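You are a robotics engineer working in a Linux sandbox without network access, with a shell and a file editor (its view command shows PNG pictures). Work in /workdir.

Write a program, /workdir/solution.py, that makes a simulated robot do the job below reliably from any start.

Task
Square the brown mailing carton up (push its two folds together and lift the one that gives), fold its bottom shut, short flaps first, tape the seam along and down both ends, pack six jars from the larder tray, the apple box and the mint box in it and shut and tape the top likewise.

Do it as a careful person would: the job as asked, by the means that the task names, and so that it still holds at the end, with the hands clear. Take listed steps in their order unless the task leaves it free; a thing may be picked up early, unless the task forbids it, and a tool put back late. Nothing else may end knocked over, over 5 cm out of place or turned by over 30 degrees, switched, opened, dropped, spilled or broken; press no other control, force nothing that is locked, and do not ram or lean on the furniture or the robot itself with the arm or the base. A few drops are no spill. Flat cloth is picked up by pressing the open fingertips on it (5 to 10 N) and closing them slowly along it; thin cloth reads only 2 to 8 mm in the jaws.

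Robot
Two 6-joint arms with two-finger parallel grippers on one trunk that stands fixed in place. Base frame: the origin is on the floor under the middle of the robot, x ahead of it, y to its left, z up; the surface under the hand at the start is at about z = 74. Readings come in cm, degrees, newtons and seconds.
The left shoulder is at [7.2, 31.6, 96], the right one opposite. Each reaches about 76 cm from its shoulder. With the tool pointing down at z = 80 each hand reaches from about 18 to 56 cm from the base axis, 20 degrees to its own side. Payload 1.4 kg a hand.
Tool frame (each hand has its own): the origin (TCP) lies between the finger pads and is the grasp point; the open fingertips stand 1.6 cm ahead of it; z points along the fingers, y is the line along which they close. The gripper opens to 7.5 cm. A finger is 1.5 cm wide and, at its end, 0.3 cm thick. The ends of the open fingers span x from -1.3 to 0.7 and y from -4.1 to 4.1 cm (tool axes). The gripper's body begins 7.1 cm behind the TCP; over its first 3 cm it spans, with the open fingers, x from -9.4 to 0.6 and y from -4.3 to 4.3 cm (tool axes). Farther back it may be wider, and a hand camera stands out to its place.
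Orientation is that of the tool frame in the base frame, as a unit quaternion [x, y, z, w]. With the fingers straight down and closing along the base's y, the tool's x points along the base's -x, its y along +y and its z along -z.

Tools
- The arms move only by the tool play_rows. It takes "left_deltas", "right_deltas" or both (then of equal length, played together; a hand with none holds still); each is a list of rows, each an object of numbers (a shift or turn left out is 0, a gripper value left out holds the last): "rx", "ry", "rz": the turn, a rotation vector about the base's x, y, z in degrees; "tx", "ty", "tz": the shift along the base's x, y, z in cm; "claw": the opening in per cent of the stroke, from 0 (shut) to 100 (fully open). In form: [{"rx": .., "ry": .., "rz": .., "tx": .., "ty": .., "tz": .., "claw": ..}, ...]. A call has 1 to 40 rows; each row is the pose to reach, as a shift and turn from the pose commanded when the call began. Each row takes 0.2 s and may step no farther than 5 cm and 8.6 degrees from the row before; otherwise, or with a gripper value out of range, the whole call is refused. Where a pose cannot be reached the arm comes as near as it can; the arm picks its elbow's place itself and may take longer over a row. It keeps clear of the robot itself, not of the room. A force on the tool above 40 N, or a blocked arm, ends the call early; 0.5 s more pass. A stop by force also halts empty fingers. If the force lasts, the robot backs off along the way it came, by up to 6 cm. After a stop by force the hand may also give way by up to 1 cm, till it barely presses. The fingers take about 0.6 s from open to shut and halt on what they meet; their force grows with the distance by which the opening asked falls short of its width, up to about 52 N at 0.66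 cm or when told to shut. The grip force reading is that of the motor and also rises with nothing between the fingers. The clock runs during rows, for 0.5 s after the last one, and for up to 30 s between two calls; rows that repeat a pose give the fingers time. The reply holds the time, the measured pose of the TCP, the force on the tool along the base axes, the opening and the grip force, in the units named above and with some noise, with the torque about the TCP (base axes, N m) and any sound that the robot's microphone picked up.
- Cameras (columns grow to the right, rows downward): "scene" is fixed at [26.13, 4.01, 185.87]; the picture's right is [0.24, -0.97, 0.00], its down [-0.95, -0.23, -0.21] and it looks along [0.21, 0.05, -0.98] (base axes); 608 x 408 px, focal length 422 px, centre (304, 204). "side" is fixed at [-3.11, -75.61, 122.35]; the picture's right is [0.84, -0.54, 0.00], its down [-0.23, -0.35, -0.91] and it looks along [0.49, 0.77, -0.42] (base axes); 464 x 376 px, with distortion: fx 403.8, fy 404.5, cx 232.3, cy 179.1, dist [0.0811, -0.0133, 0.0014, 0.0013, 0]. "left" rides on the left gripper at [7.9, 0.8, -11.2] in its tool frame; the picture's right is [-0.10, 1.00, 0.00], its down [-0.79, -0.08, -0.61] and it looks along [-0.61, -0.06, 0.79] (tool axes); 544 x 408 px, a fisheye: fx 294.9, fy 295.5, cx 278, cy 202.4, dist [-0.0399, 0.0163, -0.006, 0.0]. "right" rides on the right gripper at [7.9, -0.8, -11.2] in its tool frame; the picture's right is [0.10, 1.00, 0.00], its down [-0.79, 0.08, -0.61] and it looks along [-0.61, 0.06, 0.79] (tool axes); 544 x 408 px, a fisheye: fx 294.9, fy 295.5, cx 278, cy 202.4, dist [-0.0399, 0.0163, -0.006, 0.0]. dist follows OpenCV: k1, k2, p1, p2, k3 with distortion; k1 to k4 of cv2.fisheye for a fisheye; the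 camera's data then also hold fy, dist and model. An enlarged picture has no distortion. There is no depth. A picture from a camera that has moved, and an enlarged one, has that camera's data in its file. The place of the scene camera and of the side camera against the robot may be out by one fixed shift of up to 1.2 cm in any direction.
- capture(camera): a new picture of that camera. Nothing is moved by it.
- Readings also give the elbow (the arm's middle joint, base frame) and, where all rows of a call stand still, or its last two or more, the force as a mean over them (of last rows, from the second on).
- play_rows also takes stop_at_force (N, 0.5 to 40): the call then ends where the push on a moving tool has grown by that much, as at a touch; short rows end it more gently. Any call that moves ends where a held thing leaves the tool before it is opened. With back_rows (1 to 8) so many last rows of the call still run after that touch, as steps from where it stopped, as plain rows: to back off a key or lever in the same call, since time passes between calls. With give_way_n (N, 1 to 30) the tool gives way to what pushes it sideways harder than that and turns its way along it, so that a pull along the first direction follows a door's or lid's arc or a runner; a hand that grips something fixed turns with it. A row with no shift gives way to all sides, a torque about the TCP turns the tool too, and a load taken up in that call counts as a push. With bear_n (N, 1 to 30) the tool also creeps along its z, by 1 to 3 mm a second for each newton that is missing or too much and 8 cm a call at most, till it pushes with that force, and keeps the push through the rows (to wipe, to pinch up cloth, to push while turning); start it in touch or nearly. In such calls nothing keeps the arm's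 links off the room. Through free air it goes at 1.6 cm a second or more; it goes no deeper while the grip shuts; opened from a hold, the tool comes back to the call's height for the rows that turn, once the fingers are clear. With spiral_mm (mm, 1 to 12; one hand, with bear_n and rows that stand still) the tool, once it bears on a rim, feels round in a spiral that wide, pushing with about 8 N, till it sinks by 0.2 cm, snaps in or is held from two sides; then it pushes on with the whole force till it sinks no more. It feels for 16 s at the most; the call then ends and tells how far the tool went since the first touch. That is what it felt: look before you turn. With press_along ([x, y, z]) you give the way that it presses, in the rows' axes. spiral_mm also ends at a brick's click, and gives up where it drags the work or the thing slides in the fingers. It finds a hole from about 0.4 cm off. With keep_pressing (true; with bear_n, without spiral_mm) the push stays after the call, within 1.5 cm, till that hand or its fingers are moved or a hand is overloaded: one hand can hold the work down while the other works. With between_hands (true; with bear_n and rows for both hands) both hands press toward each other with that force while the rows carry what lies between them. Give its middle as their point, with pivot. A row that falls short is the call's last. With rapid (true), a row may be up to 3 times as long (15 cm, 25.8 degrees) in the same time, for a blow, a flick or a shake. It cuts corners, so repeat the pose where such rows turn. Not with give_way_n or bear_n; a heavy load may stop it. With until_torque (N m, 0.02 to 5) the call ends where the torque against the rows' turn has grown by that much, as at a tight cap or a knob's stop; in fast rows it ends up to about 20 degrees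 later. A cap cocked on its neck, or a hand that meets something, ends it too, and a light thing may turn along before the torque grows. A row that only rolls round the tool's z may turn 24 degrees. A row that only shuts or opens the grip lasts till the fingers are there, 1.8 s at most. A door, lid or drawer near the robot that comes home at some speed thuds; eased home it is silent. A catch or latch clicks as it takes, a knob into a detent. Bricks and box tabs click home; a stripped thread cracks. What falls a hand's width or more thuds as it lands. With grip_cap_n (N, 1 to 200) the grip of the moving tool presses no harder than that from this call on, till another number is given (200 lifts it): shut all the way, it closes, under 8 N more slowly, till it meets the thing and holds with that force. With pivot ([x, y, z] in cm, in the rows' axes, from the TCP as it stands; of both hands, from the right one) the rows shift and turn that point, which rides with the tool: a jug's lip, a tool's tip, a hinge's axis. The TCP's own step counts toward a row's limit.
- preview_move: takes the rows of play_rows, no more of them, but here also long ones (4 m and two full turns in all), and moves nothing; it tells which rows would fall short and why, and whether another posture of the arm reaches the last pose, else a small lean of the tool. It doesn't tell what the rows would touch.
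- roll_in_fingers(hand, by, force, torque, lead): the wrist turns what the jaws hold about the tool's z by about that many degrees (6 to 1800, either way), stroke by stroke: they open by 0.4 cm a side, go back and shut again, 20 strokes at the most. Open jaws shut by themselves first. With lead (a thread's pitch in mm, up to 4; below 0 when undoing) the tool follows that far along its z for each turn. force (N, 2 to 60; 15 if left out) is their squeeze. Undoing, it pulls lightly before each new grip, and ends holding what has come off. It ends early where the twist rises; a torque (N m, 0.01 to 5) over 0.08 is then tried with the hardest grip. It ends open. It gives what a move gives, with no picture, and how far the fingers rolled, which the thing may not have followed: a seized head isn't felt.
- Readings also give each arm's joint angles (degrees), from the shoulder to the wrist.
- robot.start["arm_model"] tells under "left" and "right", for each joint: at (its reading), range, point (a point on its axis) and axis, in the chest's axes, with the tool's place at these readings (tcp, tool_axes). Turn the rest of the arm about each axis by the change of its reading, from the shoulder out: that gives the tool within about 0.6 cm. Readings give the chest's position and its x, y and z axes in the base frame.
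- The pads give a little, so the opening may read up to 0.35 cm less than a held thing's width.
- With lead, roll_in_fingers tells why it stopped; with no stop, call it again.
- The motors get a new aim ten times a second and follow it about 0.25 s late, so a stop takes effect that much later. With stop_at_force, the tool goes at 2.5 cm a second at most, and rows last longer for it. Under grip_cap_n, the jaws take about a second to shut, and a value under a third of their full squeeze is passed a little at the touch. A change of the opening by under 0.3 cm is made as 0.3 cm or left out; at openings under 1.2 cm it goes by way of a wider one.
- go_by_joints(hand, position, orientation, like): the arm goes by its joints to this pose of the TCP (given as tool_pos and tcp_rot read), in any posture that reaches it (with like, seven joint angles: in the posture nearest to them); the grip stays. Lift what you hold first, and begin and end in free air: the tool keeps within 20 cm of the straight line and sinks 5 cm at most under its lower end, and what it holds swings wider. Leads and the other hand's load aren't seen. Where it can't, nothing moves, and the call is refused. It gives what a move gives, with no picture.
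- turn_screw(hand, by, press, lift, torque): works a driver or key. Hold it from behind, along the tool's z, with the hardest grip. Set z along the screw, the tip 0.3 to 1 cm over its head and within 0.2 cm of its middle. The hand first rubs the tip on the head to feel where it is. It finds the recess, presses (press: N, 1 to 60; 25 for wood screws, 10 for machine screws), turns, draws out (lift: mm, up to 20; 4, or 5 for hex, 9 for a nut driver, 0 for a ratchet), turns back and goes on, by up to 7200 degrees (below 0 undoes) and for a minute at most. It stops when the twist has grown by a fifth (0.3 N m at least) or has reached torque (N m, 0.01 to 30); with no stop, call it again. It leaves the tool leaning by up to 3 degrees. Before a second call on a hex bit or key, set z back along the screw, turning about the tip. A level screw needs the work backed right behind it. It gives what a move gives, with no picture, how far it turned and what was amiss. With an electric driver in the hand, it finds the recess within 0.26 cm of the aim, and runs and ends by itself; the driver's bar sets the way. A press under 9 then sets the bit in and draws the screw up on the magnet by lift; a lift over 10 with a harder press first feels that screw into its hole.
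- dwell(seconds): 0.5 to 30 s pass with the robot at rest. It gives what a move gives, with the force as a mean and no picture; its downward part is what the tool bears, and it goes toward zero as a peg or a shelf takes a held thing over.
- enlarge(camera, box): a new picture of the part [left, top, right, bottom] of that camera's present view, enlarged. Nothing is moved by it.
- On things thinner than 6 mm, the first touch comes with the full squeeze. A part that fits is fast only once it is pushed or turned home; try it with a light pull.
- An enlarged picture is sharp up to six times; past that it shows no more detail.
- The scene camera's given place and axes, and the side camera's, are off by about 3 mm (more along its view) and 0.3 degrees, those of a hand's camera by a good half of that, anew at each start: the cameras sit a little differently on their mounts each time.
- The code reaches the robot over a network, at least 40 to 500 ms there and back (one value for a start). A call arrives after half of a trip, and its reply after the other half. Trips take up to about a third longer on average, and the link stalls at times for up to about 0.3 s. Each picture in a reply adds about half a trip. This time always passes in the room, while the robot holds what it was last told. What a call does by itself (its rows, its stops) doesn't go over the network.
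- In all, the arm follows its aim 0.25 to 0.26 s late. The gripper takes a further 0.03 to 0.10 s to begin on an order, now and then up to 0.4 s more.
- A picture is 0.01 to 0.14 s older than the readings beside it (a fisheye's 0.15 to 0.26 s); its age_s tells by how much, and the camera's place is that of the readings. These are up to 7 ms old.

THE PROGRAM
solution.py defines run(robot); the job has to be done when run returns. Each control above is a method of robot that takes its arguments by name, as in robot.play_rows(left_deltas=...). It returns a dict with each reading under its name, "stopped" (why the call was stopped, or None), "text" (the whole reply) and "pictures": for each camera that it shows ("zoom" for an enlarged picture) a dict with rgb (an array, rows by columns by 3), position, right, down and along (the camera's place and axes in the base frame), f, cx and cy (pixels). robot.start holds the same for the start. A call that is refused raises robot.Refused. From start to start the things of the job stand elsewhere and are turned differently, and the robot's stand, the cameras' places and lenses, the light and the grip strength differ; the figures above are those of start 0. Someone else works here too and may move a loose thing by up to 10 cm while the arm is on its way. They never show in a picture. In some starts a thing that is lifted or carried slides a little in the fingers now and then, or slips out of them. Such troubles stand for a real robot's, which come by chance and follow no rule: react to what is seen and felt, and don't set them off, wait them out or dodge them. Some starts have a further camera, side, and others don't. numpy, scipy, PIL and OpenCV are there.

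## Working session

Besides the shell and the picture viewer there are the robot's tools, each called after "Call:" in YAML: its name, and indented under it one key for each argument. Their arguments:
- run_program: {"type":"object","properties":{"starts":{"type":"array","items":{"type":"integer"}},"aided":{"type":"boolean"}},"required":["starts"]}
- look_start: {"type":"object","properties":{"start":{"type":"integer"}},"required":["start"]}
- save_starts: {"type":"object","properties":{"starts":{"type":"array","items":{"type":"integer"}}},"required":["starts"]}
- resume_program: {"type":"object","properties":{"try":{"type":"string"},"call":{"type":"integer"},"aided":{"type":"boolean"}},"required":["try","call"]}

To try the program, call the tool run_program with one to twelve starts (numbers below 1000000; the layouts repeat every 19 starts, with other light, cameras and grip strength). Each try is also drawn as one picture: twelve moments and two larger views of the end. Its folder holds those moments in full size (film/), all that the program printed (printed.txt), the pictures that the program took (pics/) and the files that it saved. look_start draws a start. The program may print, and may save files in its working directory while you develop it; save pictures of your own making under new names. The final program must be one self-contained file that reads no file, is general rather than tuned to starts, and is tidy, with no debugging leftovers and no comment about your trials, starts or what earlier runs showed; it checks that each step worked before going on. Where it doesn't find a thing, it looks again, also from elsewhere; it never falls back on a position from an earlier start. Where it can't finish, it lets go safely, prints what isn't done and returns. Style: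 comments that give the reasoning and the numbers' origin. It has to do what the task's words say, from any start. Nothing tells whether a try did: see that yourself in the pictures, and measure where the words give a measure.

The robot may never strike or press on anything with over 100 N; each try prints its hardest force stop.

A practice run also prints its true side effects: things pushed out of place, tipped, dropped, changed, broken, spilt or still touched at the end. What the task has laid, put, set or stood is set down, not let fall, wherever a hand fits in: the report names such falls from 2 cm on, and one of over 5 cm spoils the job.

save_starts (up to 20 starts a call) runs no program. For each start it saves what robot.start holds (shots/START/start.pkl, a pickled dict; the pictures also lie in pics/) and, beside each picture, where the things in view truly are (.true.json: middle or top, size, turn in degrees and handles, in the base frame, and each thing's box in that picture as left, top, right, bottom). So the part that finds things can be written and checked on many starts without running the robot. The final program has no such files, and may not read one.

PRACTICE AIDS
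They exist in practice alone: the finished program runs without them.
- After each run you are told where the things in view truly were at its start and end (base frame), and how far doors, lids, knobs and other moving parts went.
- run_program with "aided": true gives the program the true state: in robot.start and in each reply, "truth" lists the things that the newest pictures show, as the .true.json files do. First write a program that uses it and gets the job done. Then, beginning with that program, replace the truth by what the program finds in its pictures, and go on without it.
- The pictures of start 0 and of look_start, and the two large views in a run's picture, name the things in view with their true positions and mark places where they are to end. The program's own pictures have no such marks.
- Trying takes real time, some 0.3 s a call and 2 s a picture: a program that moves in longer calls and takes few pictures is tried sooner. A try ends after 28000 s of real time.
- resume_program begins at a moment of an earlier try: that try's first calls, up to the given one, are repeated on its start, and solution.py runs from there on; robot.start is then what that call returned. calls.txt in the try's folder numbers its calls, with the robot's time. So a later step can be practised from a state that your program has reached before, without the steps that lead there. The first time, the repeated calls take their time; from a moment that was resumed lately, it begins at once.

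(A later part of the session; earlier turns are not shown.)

```bash
cd /workdir && sed -n '/===== 1 /,$p' runs/077_start214/log.txt | grep -v "fits\|CHECKP" | cut -c1-140 | head -44
```

```text
===== 1 find room to work in call 37 t 54
[37] 54s margins 2.38 2.09 2.19 5.59 2.29
flat (50.6 11.4 0) lane (44.5 4.5 15) standing (42.0 -7.0 130) spot (42.0 -6.0 115) upright (40.0 -2.0 130) parking (34.0 -44.0 70) cpu 4
===== 2 move the tape gun aside call 38 t 59
[38] 59s shift tape gun 16 True 2.29 ('right', array([ 34. , -39.7,  76.9]), array([0., 0., 1.]))
[41] 66s search tape gun  fisheye moved [ 0.5 -0.2] up [0. 0. 1.] 
===== 3 square the carton up call 52 t 90
[55] 99s C L at (50.6 11.5 90) moved [ 0.  0. -0.] 0 s 19/0.15 A [0, 0, 0, 0] sk -88 
[62] 109s C L at (44.6 4.4 107) moved [-0.1  0.  -0.1] 2 s 19/0.16 A [0, 0, 0, 0] sk -88 
[65] 116s C L at (44.4 5.0 107) moved [0.6 0.  0. ] 0 s 24/0.15 A [0, 0, 0, 0] sk -88 
[75] 133s shrunk {'left': np.float64(-0.19166448009701753), 'right': np.float64(0.3452807584008184)} 36.64 0.84
[80] 140s C L at (42.4 12.2 107) moved [ 0.   0.  -0.2] -1 s 18/0.22 A [0, 0, 0, 0] sk 0 
[90] 170s C L at (42.8 10.7 108) moved [-1.5  0.   0. ] 1 s 22/0.20 A [0, 0, 0, 0] sk -8 
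  [92] LIMIT right room -12.7 at row 11/13 [43.89 -0.11 95.74] [30. 62. 21. 92. 65. 13.]
[93] 181s C L at (42.8 10.7 108) moved [-0.  0. -0.] -0 s 21/0.22 A [0, 0, 0, 0] sk -8 
  [94] LIMIT right room -6.8 at row 0/2 [43.89 -0.12 94.29] [30. 63. 21. 91. 65. 13.]
  [98] LIMIT right room -0.7 at row 2/3 [42.91  2.94 92.45] [33. 64. 25. 84. 62. 17.]
[99] 189s C L at (42.4 12.5 108) moved [ 0.7  0.  -0.1] 0 s 20/0.24 A [0, 0, 0, 0] sk 0 
[109] 219s C L at (42.7 12.3 106) moved [-0.3  0.  -0.3] -2 s 24/0.22 A [0, 0, 0, 0] sk -4 
===== 4 stand it bottom up call 110 t 226
  [111] | left hand out of reach, approached as far as the arm can: row 15 (row 15: the arm would meet the robot's body; short by 1.3 cm and
[112] 230s C L at (42.7 12.3 106) moved [-0.  0.  0.] -0 s 25/0.23 A [0, 0, 0, 0] sk -4 
[114] 240s MISHAP cannot get hold of the carton's flap
  [115] | left hand out of reach, approached as far as the arm can: row 22 (row 22: joint 4 at its end (1 is at the shoulder); short by 1.3 
[116] 246s C L at (42.7 12.3 106) moved [ 0.  0. -0.] -0 s 24/0.22 A [0, 0, 0, 0] sk -4 
[116] 246s right gun [ 33.67 -37.6   76.9 ] [0. 0. 1.] True
  [117] | left hand out of reach, approached as far as the arm can: row 15 (row 15: the arm would meet the robot's body; short by 2.0 cm and
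[118] 256s C L at (42.7 12.3 106) moved [-0.  0.  0.] 0 s 25/0.23 A [0, 0, 0, 0] sk -4 
[120] 266s MISHAP cannot get hold of the carton's flap
  [121] | left hand out of reach, approached as far as the arm can: row 15 (row 15: joint 4 at its end (1 is at the shoulder); short by 1.7 
[122] 270s C L at (42.7 12.3 106) moved [ 0.  0. -0.] -0 s 25/0.23 A [0, 0, 0, 0] sk -4 
[122] 270s right gun [ 33.67 -37.6   76.9 ] [0. 0. 1.] True
  [123] | left hand out of reach, approached as far as the arm can: row 16 (row 16: the arm would meet the robot's body; short by 0.7 cm and
[124] 281s C L at (44.2 6.6 109) moved [-5.8  0.   0.1] 3 s 18/0.18 A [0, 0, 0, 0] sk -4 
[125] 281s C L at (44.2 6.7 108) moved [-5.8  0.   0.2] 3 s 19/0.18 A [0, 0, 0, 0] sk -4 
  [126] | left hand out of reach, approached as far as the arm can: row 1 (row 1: the arm would meet the robot's body; short by 1.5 cm and 1
[127] 285s C L at (44.2 6.7 108) moved [-0.  0. -0.] 0 s 19/0.18 A [0, 0, 0, 0] sk -4 
  [130] play_rows STOPPED: stopped in row 5 (left hand): the held thing left the tool; the commanded pose is now the 
[130] 297s MISHAP a thing slipped out of the left hand
[137] 308s C L at (44.6 12.0 84) moved [ 4.9  0.  -2. ] -25 s 19/0.18 A [0, 0, 0, 0] sk -8 
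[138] 308s C L at (44.5 11.9 84) moved [ 4.9  0.  -2. ] -25 s 18/0.17 A [0, 0, 0, 0] sk -8 
[138] 308s right gun [ 33.67 -37.6   76.9 ] [0. 0. 1.] True
  [139] LIMIT left room -6.9 at row 27/29 [31.92 17.91 92.26] [ -1. -19. 181. -51.  29. -97.]
[140] 324s C L at (44.6 12.0 84) moved [ 0.   0.  -0.1] -0 s 21/0.20 A [0, 0, 0, 0] sk -8 
```

```bash
cd /workdir && wc -l src/*.py && cat src/b_robot.py
```

```text
   320 src/a_base.py
   286 src/b_robot.py
   112 src/c_see.py
   253 src/c_things.py
   115 src/d_calib.py
   272 src/dev.py
   343 src/e_world.py
   128 src/e_xfit.py
    73 src/f_plan.py
   108 src/g_strip.py
   360 src/h_bench.py
   612 src/i_job.py
  2982 total


# -------------------------------------------------------------------- motion

class ArmModel:
    """Where a tool truly is at given joint readings.

    Its 14 numbers: six joint offsets, the shift and the tilt of the arm's foot, and the shift of the camera on its mount.
    """
    USUAL = np.r_[0, 0.4, np.zeros(8), -0.9, np.zeros(3)]
    SPREAD = np.r_[0.4, 0.4, 0.5, 2.5, 2.0, 2.5, 1.5, 1.5, 0.4, 0.3, 0.3, 0.18, 0.18, 0.18]
    SOFT = vec(0.19, 0.19, 0.22, 5.4, 5.6, 6.0)         # degrees that a motor lags its aim for each N m
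    GIVE = vec(0.04, 0.025, 0.07, 0.34, 0.51, 0.5)      # degrees that a joint yields behind its motor for each N m
    WEIGHTS = (11.8, 9.8, 6.9, 8.8)                     # N: upper arm, forearm, wrist, hand

    def __init__(self, side, numbers=None):
        self.side = side
        self.numbers = self.USUAL.copy() if numbers is None else numbers
        foot, tilt = vec(6, 30 * hand_sign(side), 92), from_rotvec([*self.numbers[9:11], 0])
        self.foot = Pose(foot - tilt @ foot + self.numbers[6:9], tilt)
        self.mount = Pose(self.numbers[11:14])

    def torques(self, q, forces=()):
        """Joint torques (N m) of the arm's own weight, and of outside forces given as (point on the tool, force)."""
        shoulder, elbow, pitch, centre, tool = arm_frames(self.side, q)
        s = hand_sign(self.side)
        across = level(90 - s * q[0])
        origins = np.array([vec(6, 30 * s, 0), shoulder, elbow, pitch, centre, centre])
        axes = np.array([-s * EZ, across, across, across, s * np.cross(unit(centre - pitch), across), -s * tool.R[:, 2]])

        def of(point, force):
            return np.sum(np.cross(point - origins, force) * axes, 1) / 100

        middles = [(shoulder + elbow) / 2, (elbow + pitch) / 2, (pitch + centre) / 2, centre + 7 * tool.R[:, 2]]
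        own = sum(of(p, -w * EZ) * (np.arange(6) <= k + 1) for k, (p, w) in enumerate(zip(middles, self.WEIGHTS)))
        return own, sum((of(tool(p), f) for p, f in forces), np.zeros(6))

    def true_pose(self, q, read, lag=0.0):
        """The motors' lag behind their aim tells the outside torques, and so how far the joints yield to them."""
        bent = q + self.numbers[:6] + self.GIVE * (self.torques(q)[0] - lag / self.SOFT)
        return self.foot @ arm_frames(self.side, bent)[-1] @ arm_frames(self.side, q)[-1].inv() @ read

    def joints_for(self, pose, forces=()):
        """The motors' aim that brings the tool to a true pose against outside forces."""
        q = solve_arm(self.side, self.foot.inv() @ pose)[0]
        own, outside = self.torques(q, forces)
        return q - self.numbers[:6] - self.GIVE * (own + outside) - self.SOFT * outside


class Arm:
    """One arm: aim and at are true poses, told and read are the same in the motors' terms.

    It bears a load (point on the tool, weight) and pushes with a force at its contact point.
    """

    def __init__(self, side, reply):
        self.side, self.model, self.told = side, ArmModel(side), None
        self.contact, self.push, self.adrift = TIP, np.zeros(3), False
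        self.carry()
        self.take(reply)
        self.aim, self.claw = self.at, 100.0

    def carry(self, balls=np.zeros((0, 4)), point=np.zeros(3), weight=0.0, jaws=0.0):
        self.held, self.load, self.jaws = balls, (point, weight), jaws

    def lost_load(self):
        """Fingers that lose their load close further, or halt with no force."""
        return self.jaws > 0 and (self.gap < 0.8 * self.jaws - 0.1 or self.grip < 3)

    def shape(self, pose=None, claw=None):
        """The arm, the hand and what it holds as balls."""
        pose = pose or self.aim
        claw = 100 * self.gap / STROKE if self.jaws else self.claw if claw is None else claw
        return np.vstack([arm_and_hand(self.side, pose, claw), placed(pose, self.held)])

    def take(self, reply):
        s = self.side
        self.q = np.delete(np.array(reply[s + "_joint angles"], float), 2)
        self.read = Pose(reply[s + "_tool_pos"], Rotation.from_quat(reply[s + "_tcp_rot"]).as_matrix())
        self.told = self.told or self.read
        self.lag = solve_arm(s, self.told)[0] - solve_arm(s, self.read)[0]
        self.at = self.model.true_pose(self.q, self.read, self.lag)
        self.force = np.array(reply[s + "_ft_force"], float)
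        self.gap = float(reply[s + "_finger_gap"])
        self.grip = float(reply[s + "_finger_force"])

    def catch_up(self):
        """A stop leaves the motors' aim unknown by some millimetres; in free air they lag it only by the load."""
        self.lag = -self.model.SOFT * self.model.torques(self.q, [(self.load[0], -self.load[1] * EZ)])[1]
        self.told = arm_frames(self.side, solve_arm(self.side, self.read)[0] + self.lag)[-1]
        self.at, self.adrift = self.model.true_pose(self.q, self.read, self.lag), False

    def refit(self, model):
        """Takes up a new model; the arm stays where it is."""
        self.model = model
        self.aim = self.at = model.true_pose(self.q, self.read, self.lag)

    def joints_for(self, pose, push):
        return self.model.joints_for(pose, [(self.load[0], -self.load[1] * EZ), (self.contact, -push)])

    def command(self, pose, push):
        return arm_frames(self.side, np.clip(self.joints_for(pose, push), LIMITS[:, 0] + 0.5, LIMITS[:, 1] - 0.5))[-1]

    def room(self, pose, push=np.zeros(3)):
        """Degrees to the nearest joint limit at this true pose."""
        q = self.joints_for(pose, push)
        return min(solve_arm(self.side, self.model.foot.inv() @ pose)[1], np.min(q - LIMITS[:, 0]), np.min(LIMITS[:, 1] - q))


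class Rig:
    """The robot, driven by true poses in the scene camera's frame."""

    def __init__(self, robot):
        self.robot = robot
        self.arms = {s: Arm(s, robot.start) for s in SIDES}
        self.left, self.right = self.arms["left"], self.arms["right"]
        self.obstacles = {"bench": Block(Pose((50, 0, TABLE - 20)), (200, 300, 40)),
                          "stand": Block(Pose((0, 0, 80)), (32, 86, 8))}
        self.scene_drop, self.wood, self.heard = 0.0, {}, ""
        self.scene = View(robot.start["pictures"]["scene"])

    def call(self, name, **args):
        try:
            reply = getattr(self.robot, name)(**args)
        except self.robot.Refused as refusal:
            for arm in self.arms.values():
                arm.told, arm.aim, arm.adrift = arm.read, arm.at, True
            raise Failed("a call was refused: %s" % refusal)
        if "left_tool_pos" in reply:
            for arm in self.arms.values():
                if reply["stopped"]:
                    arm.told, arm.adrift = None, True
                arm.take(reply)
        self.heard += " ".join(re.findall(r"heard:(.*)", reply.get("text", "")))
        return reply

    def play(self, tracks, **options):
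        """Plays equally long lists of (pose, claw, push), one a hand; tells whether they ended at a touch that was asked for.

        A flap that slides between the fingers is reported as a lost thing too; the rows then go on.
        """
        sides = list(tracks)
        todo = list(zip(*tracks.values()))
        if any(self.arms[s].room(tracks[s][-1][0]) < -25 for s in sides):
            raise Failed("the work is out of reach")
        while todo:
            # Any stop takes the push off both hands, so the idle one is told its place again.
            for side, arm in self.arms.items():
                if side not in sides and arm.push.any() and arm.told is arm.read:
                    sides, todo = sides + [side], [e + ((arm.aim, arm.claw, arm.push),) for e in todo]
            last, rows = [self.arms[s].told for s in sides], []
            for i, entries in enumerate(todo):
                told = [self.arms[s].command(pose, push) for s, (pose, _, push) in zip(sides, entries)]
                # Pushes and loads lengthen the motors' steps: split those that pass a row's limits.
                n = math.ceil(max(max(d / 4.9, a / 8.5, 0.01) for d, a in (p.gap(t) for p, t in zip(last, told))))
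                if rows and len(rows) + n > 40:
                    break
                rows += [([p.toward(t, (k + 1) / n) for p, t in zip(last, told)], i) for k in range(n)]
                last = told
            args, done = dict(options), rows[-1][1]
            for k, side in enumerate(sides):
                arm = self.arms[side]
                deltas = [np.r_[t[k].p - arm.told.p, rotvec(t[k].R @ arm.told.R.T), todo[i][k][1]] for t, i in rows]
                args[side + "_deltas"] = [dict(zip(("tx", "ty", "tz", "rx", "ry", "rz", "claw"), map(float, d))) for d in deltas]
                arm.told, (arm.aim, arm.claw, arm.push) = last[k], todo[done][k]
            stopped = self.call("play_rows", **args)["stopped"]
            lost = [side for side, arm in self.arms.items() if arm.lost_load()]
            if stopped and "left the tool" in stopped and not lost:
                row = re.search(r"row (\d+)", stopped)
                done = rows[min(int(row.group(1)), len(rows)) - 1][1] if row else 0
                todo = todo[done + 1:] or (todo[-1:] if len(todo) > 1 else [])
            elif stopped or lost:
                pressing = any(arm.push.any() for arm in self.arms.values())
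                for arm in self.arms.values():
                    arm.aim, arm.push = arm.at, np.zeros(3)
                if lost:
                    self.arms[lost[0]].carry()
                    raise Failed("a thing slipped out of the %s hand" % lost[0])
                if pressing or "stop_at_force" not in options:
                    raise Failed("an arm ran into something")
                return True
            else:
                todo = todo[done + 1:]
        return False

    def move(self, left=None, right=None, claw=None, push=None, step=3.0, turn=7.0, rows=1, hold=0, **options):
        """Straight moves through a pose or a list of poses; two hands pass their n-th poses together.

        claw and push are one value or one for each side; a push grows over the first leg.
        """
        goals = {s: g if isinstance(g, list) else [g] for s, g in zip(SIDES, (left, right)) if g is not None}
        legs = max(len(g) for g in goals.values())
        claws, pushes = ({s: v.get(s) if isinstance(v, dict) else v for s in goals} for v in (claw, push))
        tracks = {s: [] for s in goals}
        last = {s: self.arms[s].aim for s in goals}
        for k in range(legs):
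            nxt = {s: g[min(k, len(g) - 1)] for s, g in goals.items()}
            gaps = [last[s].gap(nxt[s]) for s in goals]
            n = max(rows, math.ceil(max(max(d / step, a / turn) for d, a in gaps)))
            for s in goals:
                arm = self.arms[s]
                c = arm.claw if claws[s] is None else claws[s]
                f = arm.push if pushes[s] is None else pushes[s] * np.ones(3)
                tracks[s] += [(last[s].toward(nxt[s], t), c, f + (arm.push - f) * (1 - t) * (k == 0))
                              for t in np.arange(1, n + 1) / n]
            last = nxt
        for track in tracks.values():
            track += track[-1:] * hold
        return self.play(tracks, **options)

    def clearance(self, side, pose, claw=None, ignore=()):
        """How far an arm at this pose would be from the nearest thing, the other arm included."""
        balls = self.arms[side].shape(pose, claw)
        other = Balls(self.arms["right" if side == "left" else "left"].shape())
        return min(o.distance(balls) for name, o in [*self.obstacles.items(), ("arm", other)] if name not in ignore)

    def travel(self, side, goal, claw=None, margin=2.5):
        """Brings a hand to a pose through free air, rising or drawing back at either end as far as is needed."""
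        arm = self.arms[side]
        start, claw = arm.aim, arm.claw if claw is None else claw
        if start is goal and claw == arm.claw and not arm.adrift:
            return
        wide = max(claw, arm.claw)
        ends = [(p, self.clearance(side, p, wide)) for p in (start, goal)]

        def ways_out(p):
            raised = [eased(side, p.shifted(h * EZ)) for h in (4, 9, 15, 22)]
            return [p] + [r for r in raised + [p.shifted(-d * p.R[:, 2]) for d in (5, 10)] if solve_arm(side, r)[1] > 2]

        @functools.lru_cache(None)
        def spare(a, b):
            # Near its ends a path cannot keep more distance than the ends themselves do.
            return min(self.clearance(side, p, wide) + 0.2 - min(margin, *(c + 0.2 * p.gap(e)[0] for e, c in ends))
                       for p in glide(side, a, b))

        high = eased(side, Pose((30, 38 * hand_sign(side), 104), down(0, 20)))
        routes = [[start, *[p for p in vias if p not in (None, start, goal)], goal]
                  for vias in itertools.product(ways_out(start), (None, high), ways_out(goal))]
        routes.sort(key=lambda r: sum(a.gap(b)[0] for a, b in zip(r, r[1:])))
        route = next((r for r in routes if all(spare(a, b) >= 0 for a, b in zip(r, r[1:]))), None)
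        if route is None:
            route = max(routes, key=lambda r: min(spare(a, b) for a, b in zip(r, r[1:])))
            if min(spare(a, b) for a, b in zip(route, route[1:])) < 0.5 - margin:
                raise Failed("the %s arm has no free way" % side)
        path = [p for a, b in zip(route, route[1:]) for p in glide(side, a, b)]
        self.play({side: [(p, claw, np.zeros(3)) for p in path + path[-1:]]})
        if arm.adrift:
            arm.catch_up()

    def feel(self, poses, way=-EZ, most=1.5):
        """Feels for a surface that the hands should meet at these poses; tells how much sooner each one met it."""
        found = {}
        for depth in np.arange(0.2, most, 0.3):
            self.move(**{s: p.shifted(depth * way) for s, p in poses.items() if s not in found}, step=0.5)
            for side, pose in poses.items():
                arm = self.arms[side]
                if side not in found and -arm.force @ way > 6:    # friction alone reads up to 4 N
                    found[side] = (pose(arm.contact) - arm.at(arm.contact)) @ way
            if len(found) == len(poses):
                break
        return found

    def _placed(self, camera, picture):
        view = View(picture)
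        view.wood = self.wood.get(camera)
        if camera in SIDES:
            arm = self.arms[camera]
            view.pose = arm.at @ arm.model.mount @ arm.read.inv() @ view.pose
        elif camera == "scene":
            view.pose = view.pose.shifted(-self.scene_drop * EZ)
        return view

    def look(self, camera="scene"):
        return self._placed(camera, self.call("capture", camera=camera)["pictures"][camera])

    def zoom(self, camera, box):
        reply = self.call("enlarge", camera=camera, box=[int(round(b)) for b in box])
        return self._placed(camera, reply["pictures"]["zoom"])

    def close_up(self, point, half):
        """An enlarged scene picture that shows at least half cm round the point."""
        size = vec(*self.scene.rgb.shape[1::-1])
        reach = half * self.scene.f[0] / ((point - self.scene.pose.p) @ self.scene.pose.R[:, 2])
        reach = size * min(reach / size[1], 0.5)
        middle = np.clip(self.scene.pixel(point), reach, size - reach)
        return self.zoom("scene", [*(middle - reach), *(middle + reach)])
```

```bash
cd /workdir && cat src/i_job.py | head -420
```

```text
# ------------------------------------------------------------------- the job

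class Job(Bench):
    def __init__(self, robot):
        Bench.__init__(self, robot)
        self.packed = {}      # each packed thing's pose in the carton's frame
        self.parking = None
        # Should the present step be broken off: other ways in which the carton may then be, and the flap that was in work.
        self.maybe, self.in_work = [], []

    # ---- planning

    def plan(self):
        """Chooses where the carton is squared, taped and packed, and where the gun waits meanwhile."""
        gun = self.things["tape gun"]
        gone = ("carton", "bench", gun.name)
        squaring, bottom, laying, top = squaring_work(), sealing_work(ON_FLAPS), laying_work(), sealing_work(ON_BOTTOM)

        def sealing_place(work, height, near):
            def margins(frame):
                if height == ON_BOTTOM:     # the packed carton has to leave the gun's own place free
                    yield gun.distance(placed(frame, work.shapes[0]))
                yield from self.margins(work.at(frame), gone)
                yield self.corner_hold(frame, height, gone)[1]
            return best(places(np.arange(34, 49), np.arange(-14, 9), range(110, 139, 4), near), margins)

        self.standing, a = sealing_place(bottom, ON_FLAPS, place(42, -7, 126))
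        self.upright, b = sealing_place(top, ON_BOTTOM, place(40, -2, 122))

        def lane_margins(flat):
            yield from self.margins(squaring.at(flat), gone)
            yield self.slant_for(tube(flat, 90), self.standing, gone)[1]

        def spot_margins(spot):
            yield from self.margins(laying.at(spot), gone)
            yield self.slant_for(laid_down(spot), self.upright, gone)[1]

        self.lane, c = best(places(np.arange(40, 53, 1.5), np.arange(-24, 9, 1.5), range(-15, 16, 5), self.flat), lane_margins)
        self.spot, d = best(places(np.arange(38, 53, 2), np.arange(-14, 5, 2), range(100, 126, 5), place(42, -6, 115)), spot_margins)
        works = [squaring.at(self.lane), bottom.at(self.standing), laying.at(self.spot), top.at(self.upright)]
        balls = np.vstack([b for w in works for b in w.shapes[:2] + [arm_and_hand(*hold) for hold in w.holds]])
        taken = Balls(balls[balls[:, 2] - balls[:, 3] < TABLE + 9])
        grip, _ = self.handiest("right", gun, gun.grips())

        def parking_margins(pose):
            yield self.support(pose(np.array([HUB, ROLLER, (-1, 0, 0)]))) - 1
            for g in (TAPE_GRIP, grip):
                yield from self.reach("right", gun, g, pose)
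            yield from self.margins(Work([], [gun.shape(pose)], []), ("bench", gun.name))
            yield taken.distance(gun.shape(pose))

        self.parking, e = best(places(np.arange(16, 55, 2), np.arange(-66, -10, 2), range(-180, 180, 10),
                                      place(35, -46, 60, TABLE + GUN_Z)), parking_margins)
        self.note("margins", a, b, c, d, e)
        if min(a, b, c, d, e) < -0.5:
            raise Failed("there is no room on the bench to work in")

    def slant_for(self, carton, goal, ignore=("carton", "bench")):
        """The slant at which the left hand can best raise the carton, and its margin."""
        return best(SLANTS, lambda s: self.margins(raising_work(carton, goal, s), ignore))

    def corner_hold(self, frame, height, ignore=("carton", "bench")):
        """The left hand's hold that keeps farthest from the gun on its way round the near end, and its margin."""
        guns = [frame @ gun_at(height, *s) for s in ((8, 1.2, 25), *ROUND_CORNER, (12.55, -5, 50), (12.55, -5, 36))]
        swept = Balls(np.vstack([b for g in guns for b in (
            placed(g, Gun.balls), placed(g @ TAPE_GRIP, hand_shape(2.2)), arm_shape("right", g @ TAPE_GRIP))]))

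        def margins(hold):
            yield swept.distance(arm_shape("left", hold)) - 1.8     # the handle's end sways by that much
            yield swept.distance(placed(hold, hand_shape(0.0))) - 0.5
            yield from self.margins(Work([("left", hold, 0)], [], []), ignore)

        return best([frame @ hold for hold in corner_holds(height)], margins)

    # ---- keeping track of the carton

    def see_carton(self, others=(), flaps=(), skews=()):
        """Fits the carton, or one of the other ways in which it may be, to a new picture; tells how far it has moved."""
        rig, before = self.rig, self.carton

        def look(guesses, half, reach, turn, share=0.05):
            view = rig.close_up(guesses[0].middle, half)
            edges = EdgeMap(view, silhouette(view, np.vstack([arm.shape(arm.at) for arm in rig.arms.values()]), 0.5))
            fits = [fit_carton(edges, guess, reach, turn, flaps, skews) for guess in guesses]
            # A lying carton's outline finds up to 6 cm more of edge on a standing one than that does itself.
            fit = max(fits, key=lambda f: f.score + 6 * (f is fits[0]))
            self.note("fit", view, fit)
            # Where it is expected, little has to show: seen from straight above, an open carton is hardly more than its rim.
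            least = np.interp(min(change(fit.carton.pose, guess.pose) for guess in [before, *others]), [1, 4], [0.01, share])
            return fit.carton if fit.share > least else None

        if any(arm.push.any() for arm in rig.arms.values()):
            found = look([before], 24, 4, 12.5) or before      # with a hand pressing on it, it cannot have gone far
        else:
            found = look([before, *others], 24, 12, 25) or look([before, *others], 40, 24, 90, 0.09)
            if found is not None and np.linalg.norm(found.middle - before.middle) > 5:
                found = look([found], 24, 4, 12.5, 0.035)
        if found is None:
            raise Failed("cannot make out the carton")
        self.things["carton"] = found
        for name, pose in self.packed.items():
            self.things[name].pose = self.carton.pose @ pose
        return change(before.pose, found.pose)

    def hover(self, claw, **poses):
        """Brings the hands to poses in the carton's frame, following the carton if it is moved meanwhile."""
        for _ in range(4):
            for side, pose in poses.items():
                self.rig.travel(side, self.carton.pose @ pose, claw[side] if isinstance(claw, dict) else claw)
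            if self.see_carton() < 2:
                return
        raise Failed("the carton does not keep still")

    def slide(self, goal, holds, slack=1.0):
        """Drags the carton to where the goal is, under shut fingertips whose holds on its top are given in its frame."""
        rig, up = self.rig, self.carton.pose.R[2]

        def off():
            return max(np.linalg.norm(self.carton.middle - goal.middle) / 1.3, self.carton.pose.gap(goal.pose)[1] / 3.5) / slack

        for arm in rig.arms.values():
            arm.contact = TIP
        for _ in range(4):
            if off() < 1:
                return
            self.hover(0, **{s: hold.shifted(3 * up) for s, hold in holds.items()})
            before = self.carton
            rig.move(**{s: before.pose @ hold.shifted(0.8 * up) for s, hold in holds.items()}, step=1)
            rise = rig.feel({s: before.pose @ hold for s, hold in holds.items()})
            start, end = ({s: c.pose @ hold.shifted(rise.get(s, -0.5) * up) for s, hold in holds.items()} for c in (before, goal))
            # Pressed with 3 N, the carton and the joints' friction take some 4 N a hand to move.
            pull = {s: 4 * unit(end[s].p - start[s].p) * min(1, start[s].gap(end[s])[0] / 2) - 3 * EZ for s in SIDES}
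            rig.move(**start, push=-3 * EZ, rows=2)
            rig.move(**end, push=pull, step=1.2, turn=3)
            rig.move(**end, push=-3 * EZ)
            rig.move(**{s: p.shifted(4 * EZ) for s, p in end.items()}, push=0)
            self.things["carton"] = goal
            self.see_carton([before])
        if off() > 2.3:
            raise Failed("the carton cannot be slid to its place")

    # ---- squaring

    @property
    def flat(self):
        """The frame of the carton as it lies flat, or lay before its walls were raised."""
        return self.carton.pose @ tube(Pose(), 90 + self.carton.skew).pose.inv()

    def on_flat(self, **poses):
        """From the flat carton's frame to that of the carton."""
        return {side: self.carton.pose.inv() @ self.flat @ pose for side, pose in poses.items()}

    def raise_walls(self):
        """Pushes the folds together and lifts the right one, whose short wall lies underneath and so can swing up.
        Tells by how much the right hand felt the bench to be higher than thought."""
        rig, left, right, begin = self.rig, self.rig.left, self.rig.right, 90 + self.carton.skew
        rise = dict(left=0, right=0)

        def hands(angle, apart=0.0, up=0.0):
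            return dict(left=self.flat @ left_stop(apart, rise["left"] + up), right=self.flat @ right_lift(angle, apart, rise["right"] + up))

        def press(angle, force, **how):
            poses = hands(angle)
            way = unit(poses["left"](LEFT_STOP) - poses["right"](RIGHT_LIFT))
            rig.move(**poses, push=dict(left=-force * way, right=force * way), rows=3, **how)
            return np.linalg.norm(left.at(LEFT_STOP) - right.at(RIGHT_LIFT))

        for force in (13, 18, 24):
            if begin < 12:
                self.slide(tube(self.lane, begin), self.on_flat(left=drag("left"), right=drag("right")))
            left.contact, right.contact = LEFT_STOP, RIGHT_LIFT
            self.hover(dict(left=0, right=100), **self.on_flat(left=left_stop(1.2, 3.5), right=right_lift(begin, 1.2, 3.5)))
            rig.move(**hands(begin, 1.2, 0.6), step=1.5)
            if begin >= 12:
                break
            touch = hands(FLAT, 1.2)
            rise.update(rig.feel(dict(left=touch["left"], right=touch["right"].shifted(-0.75 * EZ))))
            rig.move(**hands(FLAT, 1.2), push=0)
            rig.move(**hands(FLAT), step=0.4)
            span = press(FLAT, 6, step=0.5, hold=1)
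            press(10, 6, step=0.5)
            press(10, force, step=0.5, hold=1)
            press(16, force - 2, step=0.8)
            # At 28 degrees the folds are 1.1 cm nearer to each other; a carton that only tilts keeps its length.
            shrunk = span - press(28, force - 5, step=0.8)
            self.note("shrunk", rise, span, shrunk)
            if shrunk > 0.6:
                break
            press(FLAT, 3, step=0.8)
            rig.move(**hands(FLAT, 1.2), push=0)
            rig.move(**hands(FLAT, 1.2, 3.5))
            rise.update(left=0, right=0)
            self.see_carton()
        else:
            raise Failed("the carton's folds do not give")
        for angle, force in ((max(begin, 38), 6), (max(begin, 50), 4), (max(begin, 70), 3), (90, 2)):
            press(angle, force, step=0.8)
        self.things["carton"] = tube(self.flat, 90)
        self.see_carton()
        return rise["right"]

    def square(self):
        for _ in range(3):
            if self.carton.skew > -5:
                return
            self.set_creases()
        if self.carton.skew <= -10:
            raise Failed("the carton does not stay square")

    def set_creases(self):
        rig = self.rig
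        self.maybe = [tube(self.lane, angle) for angle in (FLAT, 45, 90)]
        rise = self.raise_walls()

        # The creases spring back by some 43 degrees, so the walls are folded that far past square and held a while.
        def astride(angle, **how):
            return self.flat @ right_straddle(angle, **how).shifted(rise * EZ)

        axes = self.flat.R
        rig.move(right=[astride(90, lean=29, drop=1.0), astride(92)], step=0.8, turn=4)
        rig.move(right=astride(92), push=axes @ vec(0, 2, -7), rows=3)
        rig.move(left=rig.left.aim.shifted(axes @ vec(0, 3, 3)), push=0)
        rig.travel("left", READY["left"])
        rig.move(right=[astride(a) for a in np.arange(96, 133, 4)], push=axes @ vec(0, 1, -6), step=1)
        rig.call("dwell", seconds=8)
        rig.move(right=[astride(115)] + [astride(a).shifted(axes @ vec(0, -1, 1)) for a in (100, 85)], push=0, step=0.8)
        rig.move(right=rig.right.aim.shifted(axes @ vec(-3, -4, 4)))
        rig.travel("right", READY["right"])
        self.see_carton(self.maybe[:2], skews=range(-60, 31, 2))

    def stand(self, goal):
        """Takes the lying carton by the upper one of the flaps that face the robot and stands it up, these flaps on top.
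        A standing one is moved by the same flap."""
        rig, arm, height = self.rig, self.rig.left, self.carton.height

        def there():
            return not self.carton.lying and change(self.carton.pose, goal) < 5

        if there():
            return
        arm.contact = TIP
        slant, _ = self.slant_for(self.carton, goal)
        hold = flap_hold(height, slant, 18 * self.carton.lying)
        self.hover(100, left=hold.shifted(-5 * hold.R[:, 2]))
        before, grip = self.carton, self.carton.pose @ hold
        path = raising(before, goal, slant)
        self.maybe = [before, before.changed(goal), before.changed(tip_at(
            vec(*goal.p[:2], TABLE + HALF_WIDE + CARD / 2), goal.R @ rot(EX, -90), vec(0, 0, height - DEEP / 2)))]
        rig.move(left=grip, step=1.5)
        rig.move(left=grip, claw=0, hold=4, grip_cap_n=20)
        if not 0.1 < arm.gap < 1:
            raise Failed("cannot get hold of the carton's flap")
        arm.carry(jaws=arm.gap)
        rig.move(left=path, step=1.5, turn=5)
        end = goal @ flap_hold(height, slant, 0)
        rig.move(left=end, step=0.5, turn=3)
        arm.carry()
        self.things["carton"] = before.changed(goal)
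        rig.move(left=end, claw=50, hold=2, grip_cap_n=200)
        rig.move(left=end.shifted(-5 * end.R[:, 2]))
        rig.travel("left", READY["left"])
        self.see_carton(self.maybe[::2], skews=range(-8, 9, 2) if height == ON_FLAPS else ())
        if not there():
            raise Failed("the carton does not stand where it should")

    # ---- folding

    def fold_short(self, flap):
        """Folds a short flap past level, after which it rests at about 60 degrees."""
        rig, height, out = self.rig, self.carton.height, FACING[flap]
        rig.right.contact = vec(-2, 0, 0)
        for _ in range(3):
            begin = max(self.carton.angles[flap], 0)
            if begin > 40:
                return
            self.in_work = [flap]
            self.hover(0, right=short_fold(flap, height, begin).shifted(2.5 * EZ))
            frame = self.carton.pose
            rig.move(right=frame @ short_fold(flap, height, begin).shifted(0.6 * EZ))
            rows = [(frame @ short_fold(flap, height, a), 0,
                     -frame.R @ (np.interp(a, [0, 30, 90], [1.5, 3.2, 4]) * EZ + np.interp(a, [0, 30, 90], [0.5, 0.9, 0]) * out))
                    for a in np.linspace(begin, 105, 19)]
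            rig.play(dict(right=rows + rows[-1:] * 8))
            back = [short_fold(flap, height, a) for a in (85, 65)] + [short_fold(flap, height, 60).shifted(4.5 * EZ)]
            rig.move(right=[frame @ p for p in back], push=0, step=1.5)
            self.carton.angles[flap] = 60
            self.see_carton(flaps=[flap])
        if self.carton.angles[flap] <= 40:
            raise Failed("a short flap does not fold")

    def fork_rows(self, flap, angles):
        """The left hand's rows for a long flap. The jaws only follow changes of 0.3 cm or more."""
        rows, gap = [], STROKE * self.rig.left.claw / 100
        for angle in angles:
            pose, wanted = fork(flap, self.carton.height, angle)
            rows.append((self.carton.pose @ pose, claw_for(gap), -np.interp(angle, [10, 25, 50, 65], [6, 5.1, 5.1, 6]) * EZ))
            gap = wanted if abs(wanted - gap) > 0.33 else gap
        return rows + [(rows[-1][0], claw_for(gap), rows[-1][2])] * 2

    def start_long(self, flap):
        """Sets the left hand astride a long flap and folds it a little over half way."""
        rig, arm, height = self.rig, self.rig.left, self.carton.height
        self.in_work = [flap]
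        wide, opening = fork(flap, height, 0, 4.5 - fork(flap, height, 0)[1])
        self.hover(claw_for(opening), left=wide.shifted(5.6 * EZ))
        rig.move(left=self.carton.pose @ wide.shifted(0.7 * EZ), step=1.2)
        pose, opening = fork(flap, height, 0)
        outer = np.sign(FACING[flap] @ pose.R[:, 1])
        arm.contact = vec(0.5, 1.5 * outer, 0)
        rig.move(left=self.carton.pose @ pose, claw=claw_for(opening), push=-4 * EZ, rows=3, hold=1)
        arm.contact = vec(0.5, outer, 0.5)
        rig.play(dict(left=self.fork_rows(flap, np.linspace(0, 52, 12))))
        self.carton.angles[flap] = 52
        self.see_carton(flaps=[flap])
        if self.carton.angles[flap] < 25:
            raise Failed("a long flap does not fold")

    def fold_first(self):
        """A long flap jams on a short one that is not level, so the right hand bars both till the first lies over them."""
        rig, height = self.rig, self.carton.height
        rig.right.contact = vec(-5, 0, -1.55)
        rig.move(right=self.carton.pose @ bar(height, 5.5), claw=0)
        rig.move(right=self.carton.pose @ bar(height, -0.5), push=-5 * EZ, step=0.8)
        self.carton.angles[:2] = 95, 95
        self.start_long(FIRST)
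        rises = (-0.5, -0.5, 0.5, 3, 5.5, 6, 6, 6, 6, 6, 6)
        rig.play(dict(left=self.fork_rows(FIRST, (52, 55, 57, 58, 62, 68, 75, 82, 90)),
                      right=[(self.carton.pose @ bar(height, r), 0, -5 * EZ * (r < 0)) for r in rises]))

    def fold(self):
        """Shuts the four flaps, the short ones first, and leaves the left hand holding the long ones down."""
        rig, left, right, height = self.rig, self.rig.left, self.rig.right, self.carton.height
        if min(self.carton.angles[FIRST:]) > 36:
            return self.press_long()
        above_pin = Pose((-3, 0, height + 8), down(-90, 24))
        if self.carton.angles[FIRST] > 36:
            self.start_long(FIRST)
            rig.play(dict(left=self.fork_rows(FIRST, np.linspace(52, 90, 9))))
            rig.travel("right", self.carton.pose @ above_pin, 0)
        else:
            self.fold_short(FAR)
            self.fold_short(NEAR)
            self.hover(0, right=bar(height, 5.5))
            self.fold_first()
            rig.move(right=self.carton.pose @ above_pin)
        self.carton.angles[:3] = 90, 90, 90
        self.see_carton()

        # Pinning that flap with 14 N also holds the carton against the push on the second.
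        right.contact = TIP_EDGE
        rig.move(right=self.carton.pose @ pin(height).shifted(1.5 * EZ), step=2)
        rig.move(right=self.carton.pose @ pin(height), push=-14 * EZ, step=0.5)
        self.check_level(right, "first")
        rig.move(left=left.aim.shifted(self.carton.pose.R @ vec(1, 0, 2.5)), push=0, step=1)
        rig.move(left=left.aim.shifted(self.carton.pose.R @ vec(9, 0, 4)))
        self.start_long(SECOND)
        rig.play(dict(left=self.fork_rows(SECOND, np.linspace(52, 90, 9))))
        left.contact = TIP_EDGE
        rig.move(left=left.aim, push=-20 * EZ, rows=3)
        rig.move(right=self.carton.pose @ pin(height).shifted(4 * EZ), push=0, step=1.2)
        self.carton.angles[SECOND] = 90
        right.contact = TIP
        self.check_level(left, "second")

    def check_level(self, arm, which):
        """A hand that presses a flap shut has to end on the lid; one that stays behind has a fingertip caught in the seam."""
        miss = arm.at(arm.contact) - arm.aim(arm.contact)
        self.note("level", which, miss[2], miss @ self.carton.pose.R[:, 1])
        if miss[2] > 1.5 or arm is self.rig.left and abs(miss @ self.carton.pose.R[:, 1]) > 1.5:
            raise Failed("the %s long flap does not shut" % which)

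    def press_long(self):
        """Both long flaps, which rest about half shut, are pressed level by the left hand's two fingertips."""
        rig, height = self.rig, self.carton.height
        pose, gap = fork(SECOND, height, 90, 1.5)
        rig.left.contact = TIP_EDGE
        self.hover(claw_for(gap), left=pose.shifted(7.5 * EZ))
        rig.move(left=self.carton.pose @ pose, push=-7 * EZ, step=0.8)
        rig.move(left=rig.left.aim, push=-20 * EZ, rows=3)
        self.carton.angles = [90] * 4
        self.check_level(rig.left, "second")

    # ---- taping

    def fetch_gun(self, gun):
        """Brings the gun to the carton's far end, hanging as it should."""
        for _ in range(3):
            if self.take("right", gun, [TAPE_GRIP]) is None:
                raise Failed("the tape gun is out of reach")
            self.hover(0, right=gun_at(self.carton.height, *gun_start(self.carton.height)) @ TAPE_GRIP)
            if gun_sits_right(self.rig.look("right"), self.rig.right.at @ TAPE_GRIP.inv()):
                return
            self.put("right", self.parking)
        raise Failed("the tape gun keeps sliding in the fingers")

    def lay_strip(self):
        """One strip, with the left hand on the shut flaps and the gun in the right."""
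        rig = self.rig
        strip = Strip(rig, self.carton)
        whole = strip.begin()
        if whole:
            # The tape now holds the flaps; the left hand makes way and holds the carton by its corner.
            corner, _ = self.corner_hold(self.carton.pose, self.carton.height)
            rig.move(left=rig.left.aim.shifted(2.5 * EZ), push=0, step=1)
            rig.move(left=corner.shifted(2 * EZ), claw=0)
            rig.move(left=corner, step=0.7)
            rig.move(left=corner, push=-15 * EZ, rows=3)
            whole = strip.end()
        self.note("strip", whole, strip.harder)
        self.carton.taped = whole
        strip.let_up()
        rig.move(left=rig.left.aim.shifted(2.5 * EZ), push=0, step=1)
        rig.move(left=rig.left.aim.shifted(4 * EZ - 3 * rig.left.aim.R[:, 2]), step=1.5)
        rig.travel("left", READY["left"])
        strip.leave()
        rig.right.contact = rig.left.contact = TIP

    def tape(self):
```

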